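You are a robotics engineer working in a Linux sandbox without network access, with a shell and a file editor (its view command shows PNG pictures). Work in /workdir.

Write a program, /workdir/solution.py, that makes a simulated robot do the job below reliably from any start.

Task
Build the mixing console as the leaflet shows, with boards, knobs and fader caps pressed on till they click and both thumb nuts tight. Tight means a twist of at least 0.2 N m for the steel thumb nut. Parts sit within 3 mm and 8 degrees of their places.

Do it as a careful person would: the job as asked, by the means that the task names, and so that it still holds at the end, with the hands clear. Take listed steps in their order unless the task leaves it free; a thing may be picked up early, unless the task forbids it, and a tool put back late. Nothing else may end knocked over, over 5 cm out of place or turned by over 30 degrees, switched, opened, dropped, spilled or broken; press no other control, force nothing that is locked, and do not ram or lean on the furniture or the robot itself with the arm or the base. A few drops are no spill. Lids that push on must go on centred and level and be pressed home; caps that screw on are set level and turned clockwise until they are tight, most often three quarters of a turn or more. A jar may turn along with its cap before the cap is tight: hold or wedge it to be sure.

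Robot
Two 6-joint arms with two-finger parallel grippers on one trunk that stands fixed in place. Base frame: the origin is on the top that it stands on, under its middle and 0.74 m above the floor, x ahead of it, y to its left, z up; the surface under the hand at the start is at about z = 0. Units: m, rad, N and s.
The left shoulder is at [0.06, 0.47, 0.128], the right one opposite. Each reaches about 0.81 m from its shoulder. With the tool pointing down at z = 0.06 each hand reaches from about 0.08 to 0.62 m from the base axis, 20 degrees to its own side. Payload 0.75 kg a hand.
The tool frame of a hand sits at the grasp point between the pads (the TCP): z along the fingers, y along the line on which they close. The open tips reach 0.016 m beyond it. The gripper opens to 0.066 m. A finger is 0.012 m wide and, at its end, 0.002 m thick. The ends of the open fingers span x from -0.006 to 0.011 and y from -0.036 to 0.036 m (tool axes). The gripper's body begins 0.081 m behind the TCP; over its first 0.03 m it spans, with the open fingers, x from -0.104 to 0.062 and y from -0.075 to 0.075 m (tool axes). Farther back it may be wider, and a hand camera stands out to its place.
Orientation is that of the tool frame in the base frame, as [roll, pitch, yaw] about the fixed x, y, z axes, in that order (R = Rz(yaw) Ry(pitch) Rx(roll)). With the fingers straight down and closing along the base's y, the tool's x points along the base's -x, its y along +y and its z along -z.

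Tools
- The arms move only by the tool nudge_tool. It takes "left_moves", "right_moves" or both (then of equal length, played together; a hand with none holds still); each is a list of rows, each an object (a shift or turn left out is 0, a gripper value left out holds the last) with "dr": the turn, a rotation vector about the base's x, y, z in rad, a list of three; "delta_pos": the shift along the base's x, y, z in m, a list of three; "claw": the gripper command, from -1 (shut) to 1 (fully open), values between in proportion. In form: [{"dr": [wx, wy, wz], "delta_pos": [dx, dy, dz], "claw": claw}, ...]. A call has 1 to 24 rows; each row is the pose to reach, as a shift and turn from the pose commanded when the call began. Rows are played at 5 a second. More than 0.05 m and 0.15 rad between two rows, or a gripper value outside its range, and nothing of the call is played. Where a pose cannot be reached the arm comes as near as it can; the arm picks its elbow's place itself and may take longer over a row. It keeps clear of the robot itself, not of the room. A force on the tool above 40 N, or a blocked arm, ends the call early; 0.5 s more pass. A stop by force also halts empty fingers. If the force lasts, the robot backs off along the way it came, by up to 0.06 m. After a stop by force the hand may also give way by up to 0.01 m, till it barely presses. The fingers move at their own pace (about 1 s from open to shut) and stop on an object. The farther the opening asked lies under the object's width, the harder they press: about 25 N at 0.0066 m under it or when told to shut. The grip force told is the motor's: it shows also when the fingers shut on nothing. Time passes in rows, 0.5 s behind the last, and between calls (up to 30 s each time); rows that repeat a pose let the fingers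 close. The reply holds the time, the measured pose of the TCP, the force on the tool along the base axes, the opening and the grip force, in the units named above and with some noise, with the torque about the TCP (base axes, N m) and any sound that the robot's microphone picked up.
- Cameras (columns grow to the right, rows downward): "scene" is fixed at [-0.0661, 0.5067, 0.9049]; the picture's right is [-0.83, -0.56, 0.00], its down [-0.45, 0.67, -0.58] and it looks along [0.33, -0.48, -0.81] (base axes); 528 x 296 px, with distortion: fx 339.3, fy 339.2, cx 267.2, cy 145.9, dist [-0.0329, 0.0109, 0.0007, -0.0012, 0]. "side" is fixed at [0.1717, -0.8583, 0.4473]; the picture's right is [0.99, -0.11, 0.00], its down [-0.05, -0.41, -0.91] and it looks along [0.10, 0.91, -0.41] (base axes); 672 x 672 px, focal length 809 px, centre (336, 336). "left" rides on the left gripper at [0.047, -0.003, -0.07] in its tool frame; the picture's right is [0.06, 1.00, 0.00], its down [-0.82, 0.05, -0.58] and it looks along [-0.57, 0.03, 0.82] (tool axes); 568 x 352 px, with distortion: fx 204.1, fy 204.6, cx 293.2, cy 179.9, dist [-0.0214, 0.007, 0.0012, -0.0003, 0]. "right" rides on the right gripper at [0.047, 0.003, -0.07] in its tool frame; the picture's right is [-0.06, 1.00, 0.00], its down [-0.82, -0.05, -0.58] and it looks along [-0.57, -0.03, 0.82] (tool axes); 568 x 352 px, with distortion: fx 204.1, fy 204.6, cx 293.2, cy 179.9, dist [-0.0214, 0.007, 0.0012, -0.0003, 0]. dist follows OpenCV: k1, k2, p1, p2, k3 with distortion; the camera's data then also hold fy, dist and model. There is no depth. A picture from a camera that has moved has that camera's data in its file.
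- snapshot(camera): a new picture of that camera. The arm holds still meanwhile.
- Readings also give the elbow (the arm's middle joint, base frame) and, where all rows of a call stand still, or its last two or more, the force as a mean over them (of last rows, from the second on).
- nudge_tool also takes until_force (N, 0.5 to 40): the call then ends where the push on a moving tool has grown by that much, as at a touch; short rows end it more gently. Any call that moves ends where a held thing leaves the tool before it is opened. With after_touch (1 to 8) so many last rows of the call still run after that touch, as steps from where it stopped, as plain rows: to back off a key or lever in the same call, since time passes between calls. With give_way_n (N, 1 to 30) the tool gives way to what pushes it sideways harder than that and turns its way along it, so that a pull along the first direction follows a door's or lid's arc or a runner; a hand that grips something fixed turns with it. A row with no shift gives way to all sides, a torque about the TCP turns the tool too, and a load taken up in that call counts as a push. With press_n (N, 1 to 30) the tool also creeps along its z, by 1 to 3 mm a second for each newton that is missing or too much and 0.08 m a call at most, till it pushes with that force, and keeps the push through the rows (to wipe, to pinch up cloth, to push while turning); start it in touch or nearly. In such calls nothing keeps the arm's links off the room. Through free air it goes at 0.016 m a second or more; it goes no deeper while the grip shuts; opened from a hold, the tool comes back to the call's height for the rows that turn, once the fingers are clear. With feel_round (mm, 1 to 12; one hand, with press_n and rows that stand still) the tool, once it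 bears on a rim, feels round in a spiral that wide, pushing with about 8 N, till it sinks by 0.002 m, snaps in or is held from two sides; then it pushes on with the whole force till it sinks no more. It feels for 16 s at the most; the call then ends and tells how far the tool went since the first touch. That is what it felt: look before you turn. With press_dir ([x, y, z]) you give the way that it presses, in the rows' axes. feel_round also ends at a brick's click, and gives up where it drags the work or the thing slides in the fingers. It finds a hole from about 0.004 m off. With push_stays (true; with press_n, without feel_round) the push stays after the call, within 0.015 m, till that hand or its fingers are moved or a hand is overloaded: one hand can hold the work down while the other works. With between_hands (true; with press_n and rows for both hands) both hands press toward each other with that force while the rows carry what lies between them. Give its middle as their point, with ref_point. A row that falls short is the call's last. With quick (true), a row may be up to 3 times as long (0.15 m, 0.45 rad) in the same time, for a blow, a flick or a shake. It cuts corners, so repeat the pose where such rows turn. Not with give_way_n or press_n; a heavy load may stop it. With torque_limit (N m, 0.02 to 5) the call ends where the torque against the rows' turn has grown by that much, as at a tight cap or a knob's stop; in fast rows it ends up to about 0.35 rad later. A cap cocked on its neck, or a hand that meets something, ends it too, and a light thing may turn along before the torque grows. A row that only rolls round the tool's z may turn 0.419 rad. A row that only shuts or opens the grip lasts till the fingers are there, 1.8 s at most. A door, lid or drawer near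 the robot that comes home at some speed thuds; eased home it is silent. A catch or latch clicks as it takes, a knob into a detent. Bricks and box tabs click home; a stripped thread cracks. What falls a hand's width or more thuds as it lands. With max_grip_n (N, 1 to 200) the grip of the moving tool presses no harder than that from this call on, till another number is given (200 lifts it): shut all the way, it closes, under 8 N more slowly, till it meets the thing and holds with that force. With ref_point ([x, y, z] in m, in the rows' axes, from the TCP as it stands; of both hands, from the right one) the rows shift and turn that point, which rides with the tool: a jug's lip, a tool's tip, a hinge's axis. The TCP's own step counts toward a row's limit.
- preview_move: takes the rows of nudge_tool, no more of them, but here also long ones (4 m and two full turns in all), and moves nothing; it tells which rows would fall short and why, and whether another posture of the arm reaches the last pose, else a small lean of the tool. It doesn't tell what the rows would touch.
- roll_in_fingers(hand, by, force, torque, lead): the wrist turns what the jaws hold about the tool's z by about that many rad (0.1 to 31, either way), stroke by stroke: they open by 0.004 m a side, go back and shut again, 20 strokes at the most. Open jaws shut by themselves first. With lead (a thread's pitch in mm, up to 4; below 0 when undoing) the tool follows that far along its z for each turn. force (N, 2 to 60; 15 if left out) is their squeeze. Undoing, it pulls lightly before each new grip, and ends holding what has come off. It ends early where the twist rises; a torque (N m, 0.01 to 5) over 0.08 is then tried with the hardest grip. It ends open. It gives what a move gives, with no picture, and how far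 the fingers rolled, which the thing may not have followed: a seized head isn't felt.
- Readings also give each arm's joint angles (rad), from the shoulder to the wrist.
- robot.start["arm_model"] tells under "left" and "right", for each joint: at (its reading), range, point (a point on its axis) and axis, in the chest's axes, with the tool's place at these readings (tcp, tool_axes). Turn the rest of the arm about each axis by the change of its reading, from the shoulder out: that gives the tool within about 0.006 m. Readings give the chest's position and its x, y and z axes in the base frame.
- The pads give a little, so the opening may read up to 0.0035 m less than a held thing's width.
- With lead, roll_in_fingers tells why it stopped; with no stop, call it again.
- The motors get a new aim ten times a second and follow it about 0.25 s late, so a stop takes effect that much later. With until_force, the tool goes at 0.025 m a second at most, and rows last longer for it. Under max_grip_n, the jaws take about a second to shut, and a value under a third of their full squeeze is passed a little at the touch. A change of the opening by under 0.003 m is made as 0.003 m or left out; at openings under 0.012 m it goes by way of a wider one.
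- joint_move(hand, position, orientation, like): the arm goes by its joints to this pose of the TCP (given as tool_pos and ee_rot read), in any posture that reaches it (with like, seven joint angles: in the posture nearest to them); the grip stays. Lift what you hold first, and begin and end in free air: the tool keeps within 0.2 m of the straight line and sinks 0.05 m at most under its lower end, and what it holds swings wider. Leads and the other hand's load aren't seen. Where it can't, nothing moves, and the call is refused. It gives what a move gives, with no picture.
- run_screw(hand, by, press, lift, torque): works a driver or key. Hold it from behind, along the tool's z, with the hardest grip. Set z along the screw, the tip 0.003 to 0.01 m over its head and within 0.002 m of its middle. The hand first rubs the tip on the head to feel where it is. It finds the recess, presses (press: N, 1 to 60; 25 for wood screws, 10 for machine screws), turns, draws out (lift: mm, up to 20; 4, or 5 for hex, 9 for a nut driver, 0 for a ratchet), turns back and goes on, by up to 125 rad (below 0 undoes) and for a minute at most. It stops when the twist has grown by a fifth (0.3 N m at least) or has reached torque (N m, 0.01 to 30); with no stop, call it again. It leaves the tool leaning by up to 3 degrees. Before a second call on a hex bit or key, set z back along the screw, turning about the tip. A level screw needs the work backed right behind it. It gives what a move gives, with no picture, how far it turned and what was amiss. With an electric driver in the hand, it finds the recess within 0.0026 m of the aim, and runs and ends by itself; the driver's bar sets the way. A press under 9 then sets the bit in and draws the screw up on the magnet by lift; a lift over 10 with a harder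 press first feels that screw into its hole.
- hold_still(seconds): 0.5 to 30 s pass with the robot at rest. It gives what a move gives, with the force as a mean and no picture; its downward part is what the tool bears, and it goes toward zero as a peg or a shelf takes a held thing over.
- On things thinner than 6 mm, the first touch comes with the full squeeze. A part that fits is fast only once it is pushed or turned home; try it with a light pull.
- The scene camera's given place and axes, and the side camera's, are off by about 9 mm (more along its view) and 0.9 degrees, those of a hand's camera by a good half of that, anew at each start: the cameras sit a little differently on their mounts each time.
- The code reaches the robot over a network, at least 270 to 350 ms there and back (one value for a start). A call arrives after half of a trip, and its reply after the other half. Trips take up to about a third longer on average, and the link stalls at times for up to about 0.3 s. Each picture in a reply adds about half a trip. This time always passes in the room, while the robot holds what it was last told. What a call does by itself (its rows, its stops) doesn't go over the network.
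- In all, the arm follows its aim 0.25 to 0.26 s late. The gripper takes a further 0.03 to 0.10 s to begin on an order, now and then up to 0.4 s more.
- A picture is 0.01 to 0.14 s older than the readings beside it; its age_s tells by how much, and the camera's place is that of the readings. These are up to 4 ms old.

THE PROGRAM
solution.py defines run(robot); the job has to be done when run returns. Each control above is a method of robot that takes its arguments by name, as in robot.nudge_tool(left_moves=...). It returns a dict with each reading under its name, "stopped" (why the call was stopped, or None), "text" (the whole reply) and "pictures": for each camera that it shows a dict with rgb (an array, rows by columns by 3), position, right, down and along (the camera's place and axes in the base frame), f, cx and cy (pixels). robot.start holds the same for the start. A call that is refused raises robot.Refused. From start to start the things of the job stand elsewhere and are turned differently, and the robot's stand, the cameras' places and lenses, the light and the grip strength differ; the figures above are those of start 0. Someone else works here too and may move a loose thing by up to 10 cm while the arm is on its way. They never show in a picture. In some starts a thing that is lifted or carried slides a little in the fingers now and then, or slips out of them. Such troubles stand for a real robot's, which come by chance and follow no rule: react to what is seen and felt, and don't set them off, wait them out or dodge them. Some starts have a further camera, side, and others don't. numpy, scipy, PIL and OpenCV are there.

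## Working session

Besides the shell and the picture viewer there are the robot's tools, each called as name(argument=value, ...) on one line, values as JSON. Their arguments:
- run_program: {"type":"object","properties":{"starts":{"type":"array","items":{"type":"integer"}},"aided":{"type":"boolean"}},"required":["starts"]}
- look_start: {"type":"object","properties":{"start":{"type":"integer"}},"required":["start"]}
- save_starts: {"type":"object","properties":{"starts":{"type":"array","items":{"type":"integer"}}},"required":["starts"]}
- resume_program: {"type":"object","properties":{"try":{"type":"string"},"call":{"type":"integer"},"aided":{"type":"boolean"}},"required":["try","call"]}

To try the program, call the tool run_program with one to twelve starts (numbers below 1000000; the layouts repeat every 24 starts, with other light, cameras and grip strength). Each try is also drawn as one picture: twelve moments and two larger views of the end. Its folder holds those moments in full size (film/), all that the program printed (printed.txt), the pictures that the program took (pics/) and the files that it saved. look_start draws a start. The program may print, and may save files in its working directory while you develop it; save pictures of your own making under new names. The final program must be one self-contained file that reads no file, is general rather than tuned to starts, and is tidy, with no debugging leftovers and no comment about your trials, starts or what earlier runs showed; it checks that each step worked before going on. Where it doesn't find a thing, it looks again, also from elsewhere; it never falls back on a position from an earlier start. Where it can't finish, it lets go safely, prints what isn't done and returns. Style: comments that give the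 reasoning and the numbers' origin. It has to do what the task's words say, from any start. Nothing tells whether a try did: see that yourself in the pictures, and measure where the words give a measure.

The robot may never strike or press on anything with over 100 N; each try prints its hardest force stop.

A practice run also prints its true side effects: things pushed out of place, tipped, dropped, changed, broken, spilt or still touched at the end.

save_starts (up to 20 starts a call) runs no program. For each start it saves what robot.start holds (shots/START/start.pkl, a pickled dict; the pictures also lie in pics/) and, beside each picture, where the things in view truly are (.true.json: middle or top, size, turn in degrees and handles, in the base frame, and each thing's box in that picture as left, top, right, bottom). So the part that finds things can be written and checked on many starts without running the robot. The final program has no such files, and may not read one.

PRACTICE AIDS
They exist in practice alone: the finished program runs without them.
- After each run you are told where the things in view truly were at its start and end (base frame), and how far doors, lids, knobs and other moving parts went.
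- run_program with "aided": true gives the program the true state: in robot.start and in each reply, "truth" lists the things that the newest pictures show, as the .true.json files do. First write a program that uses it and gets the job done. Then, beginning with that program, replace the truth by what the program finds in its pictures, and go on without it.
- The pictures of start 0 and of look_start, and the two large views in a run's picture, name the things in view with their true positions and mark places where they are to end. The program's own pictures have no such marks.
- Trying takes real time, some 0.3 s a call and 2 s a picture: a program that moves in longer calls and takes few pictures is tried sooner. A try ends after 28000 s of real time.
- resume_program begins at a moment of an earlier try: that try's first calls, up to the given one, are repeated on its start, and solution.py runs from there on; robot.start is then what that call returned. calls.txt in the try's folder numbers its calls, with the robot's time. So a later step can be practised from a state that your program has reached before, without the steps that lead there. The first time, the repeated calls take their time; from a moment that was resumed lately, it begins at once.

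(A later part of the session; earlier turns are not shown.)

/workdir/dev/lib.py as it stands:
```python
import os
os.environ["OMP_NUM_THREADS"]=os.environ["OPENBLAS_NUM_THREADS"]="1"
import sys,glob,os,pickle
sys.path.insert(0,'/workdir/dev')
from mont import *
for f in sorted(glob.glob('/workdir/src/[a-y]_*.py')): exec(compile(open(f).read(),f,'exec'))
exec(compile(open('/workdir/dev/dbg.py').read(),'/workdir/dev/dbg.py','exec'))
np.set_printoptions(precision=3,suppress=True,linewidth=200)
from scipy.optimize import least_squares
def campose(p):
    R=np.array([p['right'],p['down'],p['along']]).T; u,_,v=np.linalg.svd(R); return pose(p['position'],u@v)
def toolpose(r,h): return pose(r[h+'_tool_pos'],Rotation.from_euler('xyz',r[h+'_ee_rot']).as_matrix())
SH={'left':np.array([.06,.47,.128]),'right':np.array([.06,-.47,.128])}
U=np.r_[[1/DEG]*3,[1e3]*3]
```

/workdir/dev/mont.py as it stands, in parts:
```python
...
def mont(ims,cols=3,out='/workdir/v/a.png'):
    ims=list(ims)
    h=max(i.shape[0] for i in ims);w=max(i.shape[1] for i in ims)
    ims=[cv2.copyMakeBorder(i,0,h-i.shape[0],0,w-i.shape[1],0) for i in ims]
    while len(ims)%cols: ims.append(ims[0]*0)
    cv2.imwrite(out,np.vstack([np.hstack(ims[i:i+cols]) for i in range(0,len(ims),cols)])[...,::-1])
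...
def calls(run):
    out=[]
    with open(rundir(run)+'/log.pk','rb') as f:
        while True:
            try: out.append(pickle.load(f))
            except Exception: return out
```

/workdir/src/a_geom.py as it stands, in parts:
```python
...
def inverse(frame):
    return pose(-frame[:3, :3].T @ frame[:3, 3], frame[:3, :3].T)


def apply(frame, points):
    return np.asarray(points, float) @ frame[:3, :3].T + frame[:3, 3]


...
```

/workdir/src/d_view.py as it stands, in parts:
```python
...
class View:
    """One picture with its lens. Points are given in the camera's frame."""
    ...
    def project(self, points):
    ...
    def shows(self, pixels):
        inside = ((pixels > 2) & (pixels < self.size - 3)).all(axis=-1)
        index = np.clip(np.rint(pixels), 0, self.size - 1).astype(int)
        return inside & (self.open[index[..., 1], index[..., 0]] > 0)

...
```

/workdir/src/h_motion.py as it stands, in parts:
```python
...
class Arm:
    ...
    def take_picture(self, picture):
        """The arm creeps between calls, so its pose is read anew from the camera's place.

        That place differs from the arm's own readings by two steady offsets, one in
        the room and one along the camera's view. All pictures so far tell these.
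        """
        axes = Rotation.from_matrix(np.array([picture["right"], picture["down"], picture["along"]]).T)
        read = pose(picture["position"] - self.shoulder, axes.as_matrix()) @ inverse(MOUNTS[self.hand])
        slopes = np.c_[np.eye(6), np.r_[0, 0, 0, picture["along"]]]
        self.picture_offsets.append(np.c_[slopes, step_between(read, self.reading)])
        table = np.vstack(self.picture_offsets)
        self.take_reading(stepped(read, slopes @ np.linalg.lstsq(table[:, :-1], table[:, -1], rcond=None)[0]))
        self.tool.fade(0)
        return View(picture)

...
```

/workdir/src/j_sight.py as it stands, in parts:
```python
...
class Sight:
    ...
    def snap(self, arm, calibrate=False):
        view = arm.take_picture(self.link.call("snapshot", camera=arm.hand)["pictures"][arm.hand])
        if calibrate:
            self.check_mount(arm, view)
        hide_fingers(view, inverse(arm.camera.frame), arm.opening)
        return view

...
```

```bash
cd /workdir; grep -l "SETBACK" runs/*/notes.txt | while read f; do grep -H -m2 -E "SETBACK" $f | cut -c6-170; done; cat dev/ov.py dev/mont.py
```

```text
014_start2/notes.txt:[38 81s] SETBACK the left arm stopped: stopped in row 6 (left hand): the arm was blocked; the commanded pose is now the measured one
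014_start2/notes.txt:[187 353s] SETBACK the console isn't where it was
014_start5/notes.txt:[189 379s] SETBACK the console isn't where it was
014_start5/notes.txt:[212 422s] SETBACK the console isn't where it was
015_start2/notes.txt:[73 142s] SETBACK the meter isn't in the fingers as it should be
015_start2/notes.txt:[250 466s] SETBACK the console isn't where it was
015_start23/notes.txt:[31 71s] SETBACK the right arm stopped: stopped in row 6 (right hand): the arm was blocked (upper arm on something outside); the commanded pose
015_start23/notes.txt:[54 121s] SETBACK the right arm stopped: stopped in row 6 (right hand): the arm was blocked; the commanded pose is now the measured one
015_start5/notes.txt:[335 937s] SETBACK the console isn't where it was
015_start5/notes.txt:[425 1433s] SETBACK a pose is out of the left arm's reach
015_start7/notes.txt:[38 84s] SETBACK the left arm stopped: stopped in row 6 (left hand): the arm was blocked; the commanded pose is now the measured one
015_start7/notes.txt:[75 157s] SETBACK the left arm stopped: stopped in row 6 (left hand): the arm was blocked (upper arm on something outside); the commanded pose i
017_start23/notes.txt:[55 134s] SETBACK the right arm stopped: stopped in row 5 (right hand): the force on the tool passed its limit at 66 N (the readings are from a
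017_start23/notes.txt:[100 229s] SETBACK the right arm stopped: stopped in row 5 (right hand): the force on the tool passed its limit at 56 N (the readings are from 
017_start7/notes.txt:[58 131s] SETBACK the left arm stopped: stopped in row 5 (left hand): the force on the tool passed its limit at 73 N (the readings are from afte
017_start7/notes.txt:[61 133s] SETBACK the left arm stopped: stopped in row 4 (left hand): the force on the tool passed its limit at 40 N (the readings are from afte
018_start143/notes.txt:[78 171s] SETBACK the red board isn't under the hand
018_start48/notes.txt:[144 269s] SETBACK the meter doesn't go in
018_start48/notes.txt:[236 454s] SETBACK the yellow board isn't under the hand
018_start49/notes.txt:[180 350s] SETBACK the left arm stopped: stopped in row 6 (left hand): the arm was blocked (upper arm on something outside); the commanded pose
018_start49/notes.txt:[181 352s] SETBACK the left arm stopped: stopped in row 4 (left hand): the arm was blocked (upper arm on something outside); the commanded pose
018_start52/notes.txt:[129 262s] SETBACK the green board isn't under the hand
018_start52/notes.txt:[144 287s] SETBACK the green board is no longer there
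018_start54/notes.txt:[168 352s] SETBACK the fingers didn't get the blue board
018_start54/notes.txt:[181 388s] SETBACK the fingers didn't get the blue board
018_start55/notes.txt:[37 85s] SETBACK no arm can take the meter to its place
018_start55/notes.txt:[37 85s] SETBACK no arm can take the meter to its place
018_start59/notes.txt:[182 373s] SETBACK the fingers didn't get the blue board
018_start59/notes.txt:[195 402s] SETBACK the fingers didn't get the blue board
021_start49/notes.txt:[207 390s] SETBACK the left arm stopped: stopped in row 11 (left hand): the held thing left the tool; the commanded pose is now the measured on
021_start49/notes.txt:[348 734s] SETBACK the plate wasn't found
021_start50/notes.txt:[88 168s] SETBACK the right hand doesn't get where it is sent
021_start50/notes.txt:[160 301s] SETBACK the green board is no longer there
021_start52/notes.txt:[86 174s] SETBACK the right hand doesn't get where it is sent
021_start54/notes.txt:[539 1041s] SETBACK the left hand doesn't get where it is sent
021_start55/notes.txt:[111 224s] SETBACK the right hand doesn't get where it is sent
021_start55/notes.txt:[559 1121s] SETBACK the left hand doesn't get where it is sent
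021_start57/notes.txt:[549 1074s] SETBACK the knob isn't under the hand
021_start62/notes.txt:[70 138s] SETBACK the red board isn't under the hand
021_start62/notes.txt:[230 432s] SETBACK the console isn't where it was
021_start63/notes.txt:[207 403s] SETBACK the left arm stopped: stopped in row 6 (left hand): the held thing left the tool; the commanded pose is now the measured one
021_start63/notes.txt:[668 1313s] SETBACK the green cap isn't in the fingers as it should be
021_start70/notes.txt:[104 201s] SETBACK the right hand doesn't get where it is sent
021_start70/notes.txt:[391 751s] SETBACK the right hand doesn't get where it is sent
024_start54/notes.txt:[79 161s] SETBACK the red board isn't under the hand
024_start61/notes.txt:[413 855s] SETBACK the knob is no longer there
024_start61/notes.txt:[442 910s] SETBACK the knob is no longer there
024_start62/notes.txt:[43 86s] SETBACK the meter isn't under the hand
024_start64/notes.txt:[103 202s] SETBACK the yellow board isn't under the hand
024_start66/notes.txt:[130 244s] SETBACK the green board isn't under the hand
024_start66/notes.txt:[261 487s] SETBACK the right arm stopped: stopped in row 7 (right hand): the held thing left the tool; the commanded pose is now the measured o
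024_start69/notes.txt:[511 1015s] SETBACK the knob isn't under the hand
026_start75/notes.txt:[191 362s] SETBACK the plate isn't under the hand
030_start73/notes.txt:[352 685s] SETBACK the nut isn't under the hand
030_start74/notes.txt:[637 1215s] SETBACK the red cap isn't under the hand
030_start76/notes.txt:[103 208s] SETBACK the red board isn't under the hand
030_start77/notes.txt:[265 500s] SETBACK the right arm stopped: stopped in row 6 (right hand): the held thing left the tool; the commanded pose is now the measured o
030_start78/notes.txt:[149 294s] SETBACK the green board isn't under the hand
030_start78/notes.txt:[713 1307s] SETBACK the knob doesn't go in
030_start80/notes.txt:[214 423s] SETBACK the plate isn't under the hand
030_start83/notes.txt:[128 258s] SETBACK the yellow board isn't under the hand
030_start84/notes.txt:[611 1139s] SETBACK the knob isn't under the hand
030_start85/notes.txt:[165 308s] SETBACK the green board isn't under the hand
030_start87/notes.txt:[226 432s] SETBACK the nut isn't under the hand
030_start87/notes.txt:[240 458s] SETBACK the right arm stopped: stopped in row 7 (right hand): the held thing left the tool; the commanded pose is now the measured o
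# overlays: python3 dev/ov.py cols scale run:idx,...
from mont import *
ims=[]; sc=float(sys.argv[2])
for a in sys.argv[3:]:
    run,idx=a.split(':')
    for i in idx.split(','):
        im=cv2.imread(f'{rundir(run)}/ov/{i}.jpg')
        if im is None: print('no',i); continue
        im=cv2.resize(im[:560,:,::-1],None,fx=sc,fy=sc,interpolation=cv2.INTER_AREA); cv2.putText(im,f'{run}:{i}',(5,15),0,.5,(255,0,255)); ims.append(im)
mont(ims,int(sys.argv[1]))
import pickle,cv2,sys,numpy as np,glob
def rundir(run):
    a=str(run).split('.')
    return glob.glob(f'/workdir/runs/{int(a[0]):03d}_'+('start'+a[1] if len(a)>1 else '*'))[0]
def load(run):
    return pickle.load(open(rundir(run)+'/log.pkl','rb'))
def mont(ims,cols=3,out='/workdir/v/a.png'):
    ims=list(ims)
    h=max(i.shape[0] for i in ims);w=max(i.shape[1] for i in ims)
    ims=[cv2.copyMakeBorder(i,0,h-i.shape[0],0,w-i.shape[1],0) for i in ims]
    while len(ims)%cols: ims.append(ims[0]*0)
    cv2.imwrite(out,np.vstack([np.hstack(ims[i:i+cols]) for i in range(0,len(ims),cols)])[...,::-1])
if __name__=='__main__':
    L=load(sys.argv[1]); idx=eval(sys.argv[2]); cols=int(sys.argv[3]); sc=float(sys.argv[4]); rot=len(sys.argv)>5
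    ims=[]
    for i in idx:
        im=cv2.resize(L['pics'][i]['rgb'],None,fx=sc,fy=sc,interpolation=cv2.INTER_CUBIC)
        if rot: im=im[::-1,::-1].copy()
        cv2.putText(im,f"{i} {L['pics'][i]['tag']}",(5,15),0,.5,(255,0,255)); ims.append(im)
    mont(ims,cols)
def calls(run):
    out=[]
    with open(rundir(run)+'/log.pk','rb') as f:
        while True:
            try: out.append(pickle.load(f))
            except Exception: return out
```

```bash
cd /workdir/dev; cat > x3.py <<'E'
from lib import *
ims=[]
for run,n0,nm in (('21.49',207,'face'),('21.62',269,'face'),('21.63',207,'face'),('24.66',261,'nut'),('30.77',265,'nut'),('30.87',240,'nut')):
    c=0
    for n,name,k,r in calls(run):
        if n==n0: print(run,r['stopped'],r.get('heard'),r['left_opening'],r['right_opening'])
        if n>n0 and name=='snapshot':
            T=[(t['name'][:9],np.round(np.array(t['centre'])*1e3).tolist(),t['yaw'],t['tilt']) for t in r['truth'] if nm in t['name'] or 'case' in t['name']]
            if c<1: print(' ',n,T)
            if nm=='face': im=r['pictures'][k['camera']]['rgb'].copy(); cv2.putText(im,f'{run}:{n}',(5,15),0,.5,(255,0,255)); ims.append(im)
            c+=1
            if c>1: break
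mont(ims,2)
E
python3 x3.py; ls ../runs/021_start49/film | head -20
```

```text
21.49 stopped in row 11 (left hand): the held thing left the tool; the commanded pose is now the measured one pop, pop 0.0 0.066
  211 [('console c', [260.0, -42.0, 24.0], -84.0, 0), ('faceplate', [287.0, 31.0, 60.0], -72.0, 4)]
21.62 stopped in row 7 (left hand): the held thing left the tool; the commanded pose is now the measured one None 0.0 0.066
  274 [('console c', [327.0, -11.0, 24.0], -81.0, 0), ('faceplate', [326.0, -12.0, 52.0], -81.0, 5)]
21.63 stopped in row 6 (left hand): the held thing left the tool; the commanded pose is now the measured one None 0.0 0.066
  210 [('console c', [266.0, 38.0, 24.0], -85.0, 0), ('faceplate', [319.0, 302.0, 22.0], -83.0, 6)]
24.66 stopped in row 7 (right hand): the held thing left the tool; the commanded pose is now the measured one None 0.066 0.0
  265 [('console c', [313.0, -12.0, 24.0], -87.0, 0), ('steel thu', [274.0, -178.0, 7.0], -89.0, 0), ('steel thu', [486.0, -220.0, 7.0], -95.0, 0)]
30.77 stopped in row 6 (right hand): the held thing left the tool; the commanded pose is now the measured one None 0.066 0.0
  269 [('console c', [290.0, 45.0, 24.0], -92.0, 0), ('steel thu', [401.0, -158.0, 7.0], -83.0, 0), ('steel thu', [463.0, -179.0, 7.0], -66.0, 0)]
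30.87 stopped in row 7 (right hand): the held thing left the tool; the commanded pose is now the measured one None 0.0655 0.0
  244 [('console c', [266.0, 38.0, 24.0], -85.0, 0), ('steel thu', [515.0, -214.0, 7.0], -121.0, 0), ('steel thu', [588.0, -347.0, 13.0], -31.0, 90)]
00_0s.png
01_61s.png
02_116s.png
03_190s.png
04_296s.png
05_458s.png
06_748s.png
07_928s.png
08_1144s.png
09_1415s.png
10_1751s.png
11_2139s.png
```

View /workdir/v/a.png

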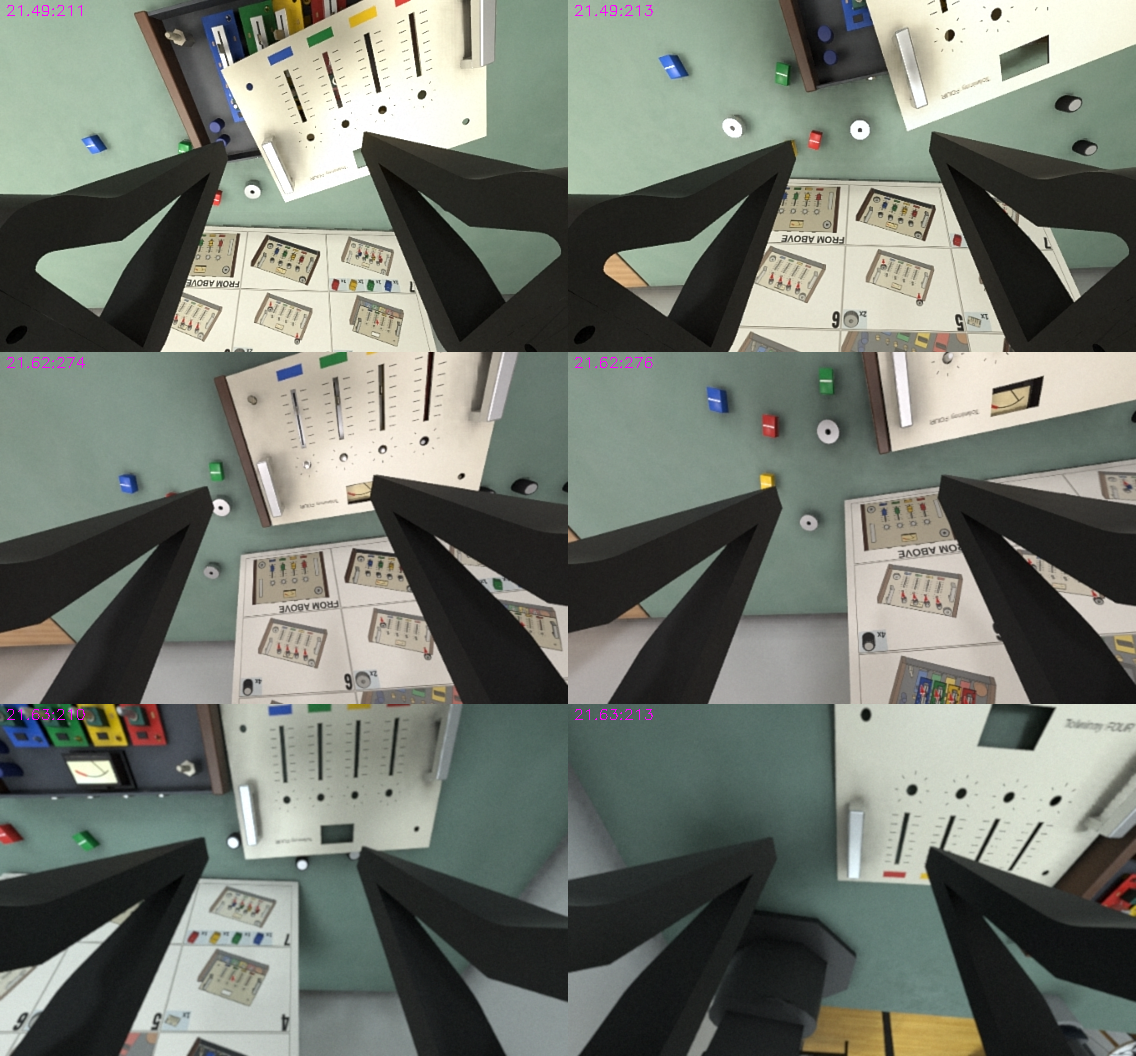

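```bash
cd /workdir; grep -h -o "'heard': '[^']*'" runs/*/notes.txt | sort | uniq -c; grep -H "pop" runs/*/notes.txt | cut -c1-200; grep -h "030_start78\|030_start87\|030_start77" states.txt | grep -E "faceplate|front" ; cat dev/x2.py | head -40; cat mockall; wc -l dev/mock.py
```

```text
      4 'heard': 'pop'
      1 'heard': 'pop, pop'
    514 'heard': 'snap'
runs/021_start49/notes.txt:[207 390s]   SAID stopped in row 11 (left hand): the held thing left the tool; the commanded pose is now the measured one | heard: pop, pop / stopped in row 11 (left hand): 
runs/021_start53/notes.txt:[624 1236s]   SAID None | heard: pop {'heard': 'pop'}
runs/021_start53/notes.txt:[659 1300s]   SAID None | heard: pop {'heard': 'pop'}
runs/021_start54/notes.txt:[436 856s]   SAID None | heard: pop {'heard': 'pop'}
runs/021_start54/notes.txt:[605 1167s]   SAID None | heard: pop {'heard': 'pop'}
[351.5, null, "/workdir/runs/030_start87", 182, "faceplate"]
[412.3, null, "/workdir/runs/030_start77", 216, "faceplate"]
[422.1, null, "/workdir/runs/030_start78", 217, "faceplate"]
[419.7, null, "/workdir/runs/030_start87", 220, "front thumb nut"]
[476.0, null, "/workdir/runs/030_start77", 253, "front thumb nut"]
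[484.9, null, "/workdir/runs/030_start78", 253, "front thumb nut"]
seat=[s for s in job.seats if s.kind=='nut'][0]; nut=seat.part
arm,frame=job.hand_over(seat,(0,0,5),NUT_CLEAR)
arm.move(raised(seat.pose@frame,0),.006)
for dx,z in VARS:
    arm.roll(-STROKE/2-arm.joints.readings[5],.4,NUT_CLEAR)
    job.look_at_console(arm,nut)
    tr=[(t['name'][-4:],t['centre'][:2],t['yaw']) for t in DBG.truth if 'case' in t['name'] or 'nut' in t['name'] and t['centre'][2]>.02]
    tip=apply(seat.pose,UP*(seat.offset(nut)[5]+z*MM))+arm.tool.pose[:3,0]*dx*MM
    arm.settle(tool_at(tip,yaw_of(arm.tool.pose[:3,:3]@DOWN)),UP*TIP,.4*MM)
    p0=apply(inverse(arm.tool.pose),nut.place)*1e3
    arm.set_opening(0); out=[]
    for i in range(8):
        arm.roll(.06,.031,None); out.append((arm.twist*100,arm.opening*1e3,*(apply(inverse(arm.tool.pose),nut.place)*1e3)[:2],arm.tool.pose[:3,0]@arm.force))
    out=np.array(out).T
    note('X',dx,z,p0,'lean',180-tilt_of(arm.tool.pose)/DEG,tr); note('X   tw',out[0].round(),'op',out[1][[0,3,5,7]],'x',out[2][[0,3,5,7]],'Fx',out[4][[0,3,5,7]])
job.release(arm)
raise Stop()
#!/bin/bash
cd /workdir/dev; python3 mock.py 0 1 2 3 4 5 6 7 8 9 10 11 > /tmp/m1.txt & python3 mock.py 12 13 14 15 16 17 18 19 20 21 22 23 > /tmp/m2.txt; wait
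cat /tmp/m1.txt /tmp/m2.txt | uniq | tr '\n' ' ' | sed -E "s/The console is built. */ok /g; s/ [0-9]+s cpu [0-9]+ relays//g; s/'//g; s/routes ([0-9]*)/r\1 |/g" | cut -c1-2500; echo
44 dev/mock.py
```

```bash
cd /workdir; W=150 ./nt 21.53 618 632 'SAID|press|SEAT|lower'; W=150 ./nt 21.54 430 446 'SAID|press|SEAT|lower'; cat dev/mock.py
```

```text
621 lower [0. 1.3 0.4 0.8 -0.5 3.] [-1.4 -3.7 0.1]
622 press 10 [0.1 0.8 6.] [259.2 99.7 53.1] 0
623 SAID None | heard: snap {'heard': 'snap'}
623 press 15 [-1.9 -5.2 9.4] [258.8 99.7 52.3] 1
624 SAID None | heard: pop {'heard': 'pop'}
629 SEATED red fader cap True True [0. 0. 0. 0. -0.1 0.]
629 SEAT yellow fader cap
433 lower [0.4 1.2 0. 0.8 -0.3 0.4] [-0.6 2.1 0.1]
434 press 16 [-0.5 0.3 9.4] [338.5 88.4 52.8] 0
435 SAID None | heard: snap {'heard': 'snap'}
435 press 20 [-0.7 0.4 13.6] [338.2 88.5 51.7] 1
436 SAID None | heard: pop {'heard': 'pop'}
437 SAID None | heard: snap {'heard': 'snap'}
441 SEATED red board's knob True True [-0. -0. -0. 0.2 -0. 0.1]
441 SEAT yellow board's knob
# perfect perception and no physics: checks flow and planner
import sys,runpy,os,json,time
from lib import *
class R:
    class Refused(Exception): pass
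    def __init__(s,n):
        s.start=pickle.load(open(f'/workdir/shots/{n}/start.pkl','rb')); s.T={h:toolpose(s.start,h) for h in HANDS}; s.op={h:.066 for h in HANDS}; s.n=int(n)
        s.things=json.load(open(f'/workdir/shots/{n}/pics/000_scene.true.json'))['things']
        for h in HANDS: q=backward(pose(-SH[h])@s.T[h]); s.T[h]=pose(SH[h])@forward(q-sag(q))[0]
    def mock(s,job,G):
        s.job=job; S=job.sight; s.G=G
        for t in s.things:
            p=[p for p in S.parts if (p.kind,p.colour)==kind_of(t['name']) and not p.found][0]; p.lay_down(true_pose(t),1,1)
        ks=[p for p in S.parts if p.kind=='knob']; ks[3].lay_down(ks[2].pose@pose([0,0,0]),1,1); ks[3].frame[1,3]+=.045
        if s.n%24==23: job.leaflet.lay_down(pose([-.10,-.09,0],yaw=88*DEG)@LEAFLET_REST,1,1)
        else: job.leaflet.lay_down(pose([max(.44,max(p.place[0] for p in S.parts if -.25<p.place[1]<.19)+.035)+.04,-.03,0],yaw=-90*DEG)@LEAFLET_REST,1,1)
        C=G['Sight']; C.check_mount=lambda *a:None; C.track=lambda *a:True; C.check_way_round=lambda *a:None; C.take_stock=lambda *a:None; G['show']=lambda *a:None; G['save_state']=lambda *a:None
        pk=G['Worker'].pick
        def pick(w,part,plan): s.width=plan.grip.width; pk(w,part,plan)
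        G['Worker'].pick=pick
        br=G['Arm'].bear
        def bear(a,f,*k): br(a,f,*k); job.link.clicks+=f>(26 if s.n==0 else 17)
        G['Arm'].bear=bear
        job.persist(job.find_case); job.parts[2].found=False; job.search(job.parts[2:3],rounds=int(os.environ.get("R",1))); job.parts[2].found=True
    def snapshot(s,camera):
        p=dict(s.start['pictures'][camera]); C=s.read(camera)@MOUNTS[camera]; p.update(position=C[:3,3],right=C[:3,0],down=C[:3,1],along=C[:3,2],rgb=p['rgb'][:8,:8])
        return dict(pictures={camera:p},stopped=None,text='')
    def read(s,h):
        q=backward(pose(-SH[h])@s.T[h]); return pose(SH[h])@forward(q+sag(q+sag(q)))[0]
    def nudge_tool(s,**k):
        r=dict(s.start); r['stopped']='torque' if 'torque_limit' in k else None; r['pictures']={}; r['text']=''; del r['arm_model']
        for h in HANDS:
            if h+'_moves' in k:
                m=k[h+'_moves']; assert 1<=len(m)<=24,len(m); json.dumps(k); Ts=[s.T[h]]+[stepped(s.T[h],np.r_[x['dr'],x['delta_pos']]) for x in m]
                for a,b in zip(Ts,Ts[1:]):
                    st=step_between(a,b); assert norm(st[3:])<=.05 and norm(st[:3])<=(.419 if norm(st[3:])<1e-3 else .15),st
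                s.T[h]=Ts[-1]; s.start['time_s']+=len(m)*.2+.9
                for x in m:
                    if 'claw' in x: s.op[h]=(x['claw']+1)*.033 or s.width
            T=s.read(h); r[h+'_tool_pos']=T[:3,3]; r[h+'_ee_rot']=Rotation.from_matrix(T[:3,:3]).as_euler('xyz'); r[h+'_opening']=s.op[h]; r[h+'_joint angles']=np.insert(backward(pose(-SH[h])@T)*MIRROR[h],2,0); r[h+'_ft_torque']=[0,0,.4]
        return r
for n in sys.argv[1:]:
    os.system(f'rm -rf /tmp/m_start{n}; mkdir /tmp/m_start{n}'); os.chdir(f'/tmp/m_start{n}'); t=time.process_time(); print(n,end=' '); runpy.run_path('/workdir/solution.py')['run'](R(n))
    N=open('notes.txt').read(); print('   ',N.split('\n')[-2].split(']')[0],'cpu',round(time.process_time()-t),'relays',[''.join(w[0] for w in l.split('DOWN')[1].split('[')[0].split()) for l in N.split('\n') if 'PUT DOWN' in l],'routes',N.count('route'),flush=True)
```

```bash
cd /workdir; W=220 ./nt 30.87 240 700 'cands.*nut|found nut|SETBACK|SEAT ' | head -24; cd dev; cat > x3.py <<'E'
from lib import *
ims=[]
for run in ('30.87','31.87'):
  for n,name,k,r in calls(run):
    if name=='snapshot':
        for t in r['truth']:
            if 'nut' in t['name'] and t['tilt']>30:
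                p=r['pictures'][k['camera']]; b=[v for kk,v in t.items() if 'box' in kk][0]
                if isinstance(b,dict): b=list(b.values())[0]
                c=((b[0]+b[2])/2,(b[1]+b[3])/2); im=cv2.resize(cv2.getRectSubPix(p['rgb'],(70,70),c),None,fx=2.3,fy=2.3,interpolation=cv2.INTER_CUBIC); cv2.putText(im,f'{n} {t["tilt"]}',(5,15),0,.5,(255,0,255)); ims.append(im)
print(len(ims),t)
mont(ims[:28],7)
E
python3 x3.py
```

```text
240 SETBACK the right arm stopped: stopped in row 7 (right hand): the held thing left the tool; the commanded pose is now the measured one
244 cands nut 0.79/0.64/46 [59.6 -34.9]; nut 0.62/0.00/0 [63.2 -14.3]; nut 0.63/0.33/45 [60.6 -34.9];
370 SEAT rear thumb nut
373 cands nut 0.65/0.53/27 [59.5 -34.3];
375 cands nut 0.55/0.57/25 [59.6 -34.3];
377 cands nut 0.63/0.52/19 [59.7 -34.3];
379 cands nut 0.76/0.26/22 [63.5 -14.1];
381 cands nut 0.67/0.50/22 [59.5 -34.3];
383 cands nut 0.64/0.61/19 [60. -34.2]; nut 0.45/0.00/30 [43.4 -27.6];
385 cands nut 0.54/0.00/26 [26.6 -17.7];
387 cands nut 0.55/0.00/28 [26.3 -19.6]; nut 0.54/0.00/27 [26.9 -20.9];
389 cands nut 0.51/0.00/23 [21.6 -17.9]; nut 0.51/0.00/27 [22.5 -15.3]; nut 0.51/0.00/27 [21.3 -20.9]; nut 0.50/0.00/24 [23.8 -17.4]; nut 0.49/0.00/28 [19.9 -15.3];
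394 cands nut 0.89/0.17/38 [43.8 13.1]; nut 0.89/0.17/38 [40.9 15.4]; nut 0.89/0.16/36 [43.7 14.9]; nut 0.89/0.13/38 [43.6 10.8]; nut 0.88/0.00/36 [41.7 14.3];
396 cands nut 0.90/0.13/51 [43.7 8.8]; nut 0.90/0.08/41 [43.4 10.4]; nut 0.90/0.12/42 [43.5 13.5]; nut 0.89/0.12/42 [43.4 15.]; nut 0.89/0.10/48 [43.8 7.6];
398 cands nut 0.91/0.00/26 [34.8 22.4]; nut 0.90/0.00/29 [36. 22.4]; nut 0.90/0.00/29 [36.1 23.6]; nut 0.89/0.00/29 [33.2 21.9];
400 cands nut 0.90/0.00/24 [40.8 7.8]; nut 0.88/0.00/24 [41.2 9.1]; nut 0.86/0.00/26 [39.9 8.6]; nut 0.81/0.00/26 [40.9 11.]; nut 0.86/0.10/26 [42.1 7.9];
402 cands nut 0.66/0.00/43 [9.8 13.3]; nut 0.64/0.00/42 [10.4 11.]; nut 0.66/0.00/44 [8.5 13.4]; nut 0.63/0.00/40 [12.4 13.];
404 cands nut 0.53/0.00/47 [6.1 -17.5]; nut 0.53/0.00/29 [9.7 11.5]; nut 0.53/0.00/48 [7.5 -19.6];
406 cands nut 0.45/0.00/31 [5.3 10.4];
411 cands nut 0.78/0.38/18 [75.8 -32.3]; nut 0.80/0.15/17 [76.1 -19.8]; nut 0.78/0.41/16 [75.6 -33.9]; nut 0.76/0.35/17 [75.5 -37.4]; nut 0.75/0.27/19 [75.6 -38.5];
413 cands nut 0.75/0.34/17 [63.5 -14.2];
415 cands nut 0.68/0.26/19 [75.1 -20.6]; nut 0.67/0.30/17 [75.2 -42.1]; nut 0.66/0.26/19 [75.2 -37.5]; nut 0.66/0.23/22 [75.2 -40.]; nut 0.67/0.17/15 [75.6 -21.9];
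419 cands nut 0.77/0.19/22 [63.4 -14.]; nut 0.71/0.15/23 [63.8 -12.1]; nut 0.70/0.14/30 [62.3 -14.6]; nut 0.64/0.17/25 [63.8 -10.2];
423 cands nut 0.49/0.00/29 [41. -44.4]; nut 0.47/0.00/34 [43.3 -28.]; nut 0.46/0.11/31 [33.8 -27.5];Traceback (most recent call last):
  File "/workdir/dev/x3.py", line 8, in <module>
    p=r['pictures'][k['camera']]; b=[v for kk,v in t.items() if 'box' in kk][0]
                                    ~~~~~~~~~~~~~~~~~~~~~~~~~~~~~~~~~~~~~~~~^^^
IndexError: list index out of range
```

View /workdir/v/a.png

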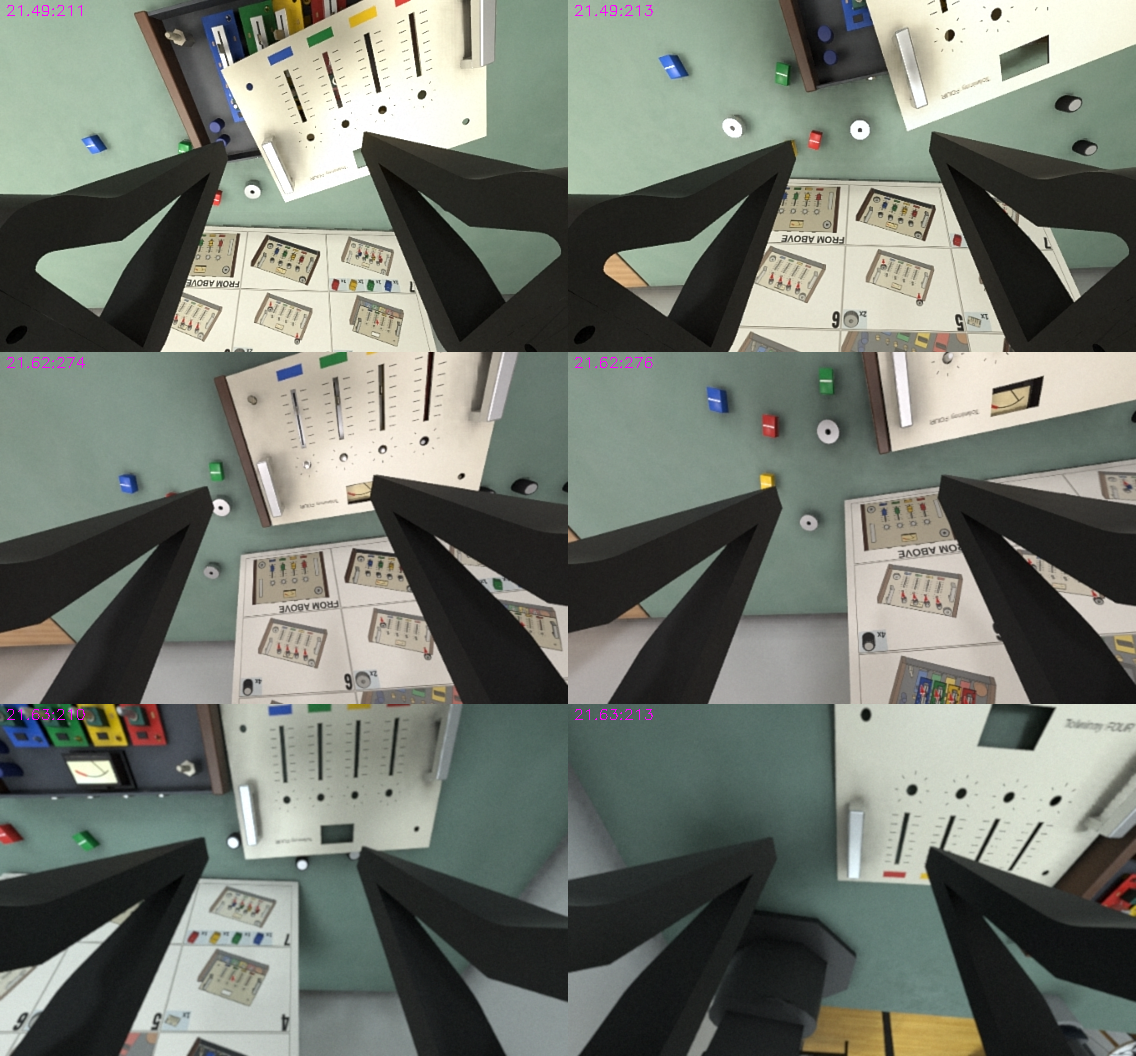

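```bash
cd /workdir/dev; cat > x3.py <<'E'
from lib import *
ims=[]
for run in ('30.87','31.87'):
  c0=0
  for n,name,k,r in calls(run):
    if name=='snapshot':
        for t in r['truth']:
            if 'nut' in t['name'] and t['tilt']>30:
                p=r['pictures'][k['camera']]; v=View(p); c=v.project(apply(inverse(campose(p)),t['centre'])); tt=t
                if not v.shows(c) or c0>6: continue
                c0+=1
                im=cv2.resize(cv2.getRectSubPix(p['rgb'],(80,80),tuple(c)),None,fx=2,fy=2,interpolation=cv2.INTER_CUBIC); cv2.putText(im,f'{n} {t["tilt"]}',(5,15),0,.5,(255,0,255)); ims.append(im)
print(len(ims),tt)
mont(ims[:28],7)
E
python3 x3.py
```

```text
Traceback (most recent call last):
  File "/workdir/dev/x3.py", line 5, in <module>
    for n,name,k,r in calls(run):
                      ~~~~~^^^^^
  File "/workdir/dev/mont.py", line 23, in calls
    with open(rundir(run)+'/log.pk','rb') as f:
         ~~~~^^^^^^^^^^^^^^^^^^^^^^^^^^^^
FileNotFoundError: [Errno 2] No such file or directory: '/workdir/runs/031_start87/log.pk'
```

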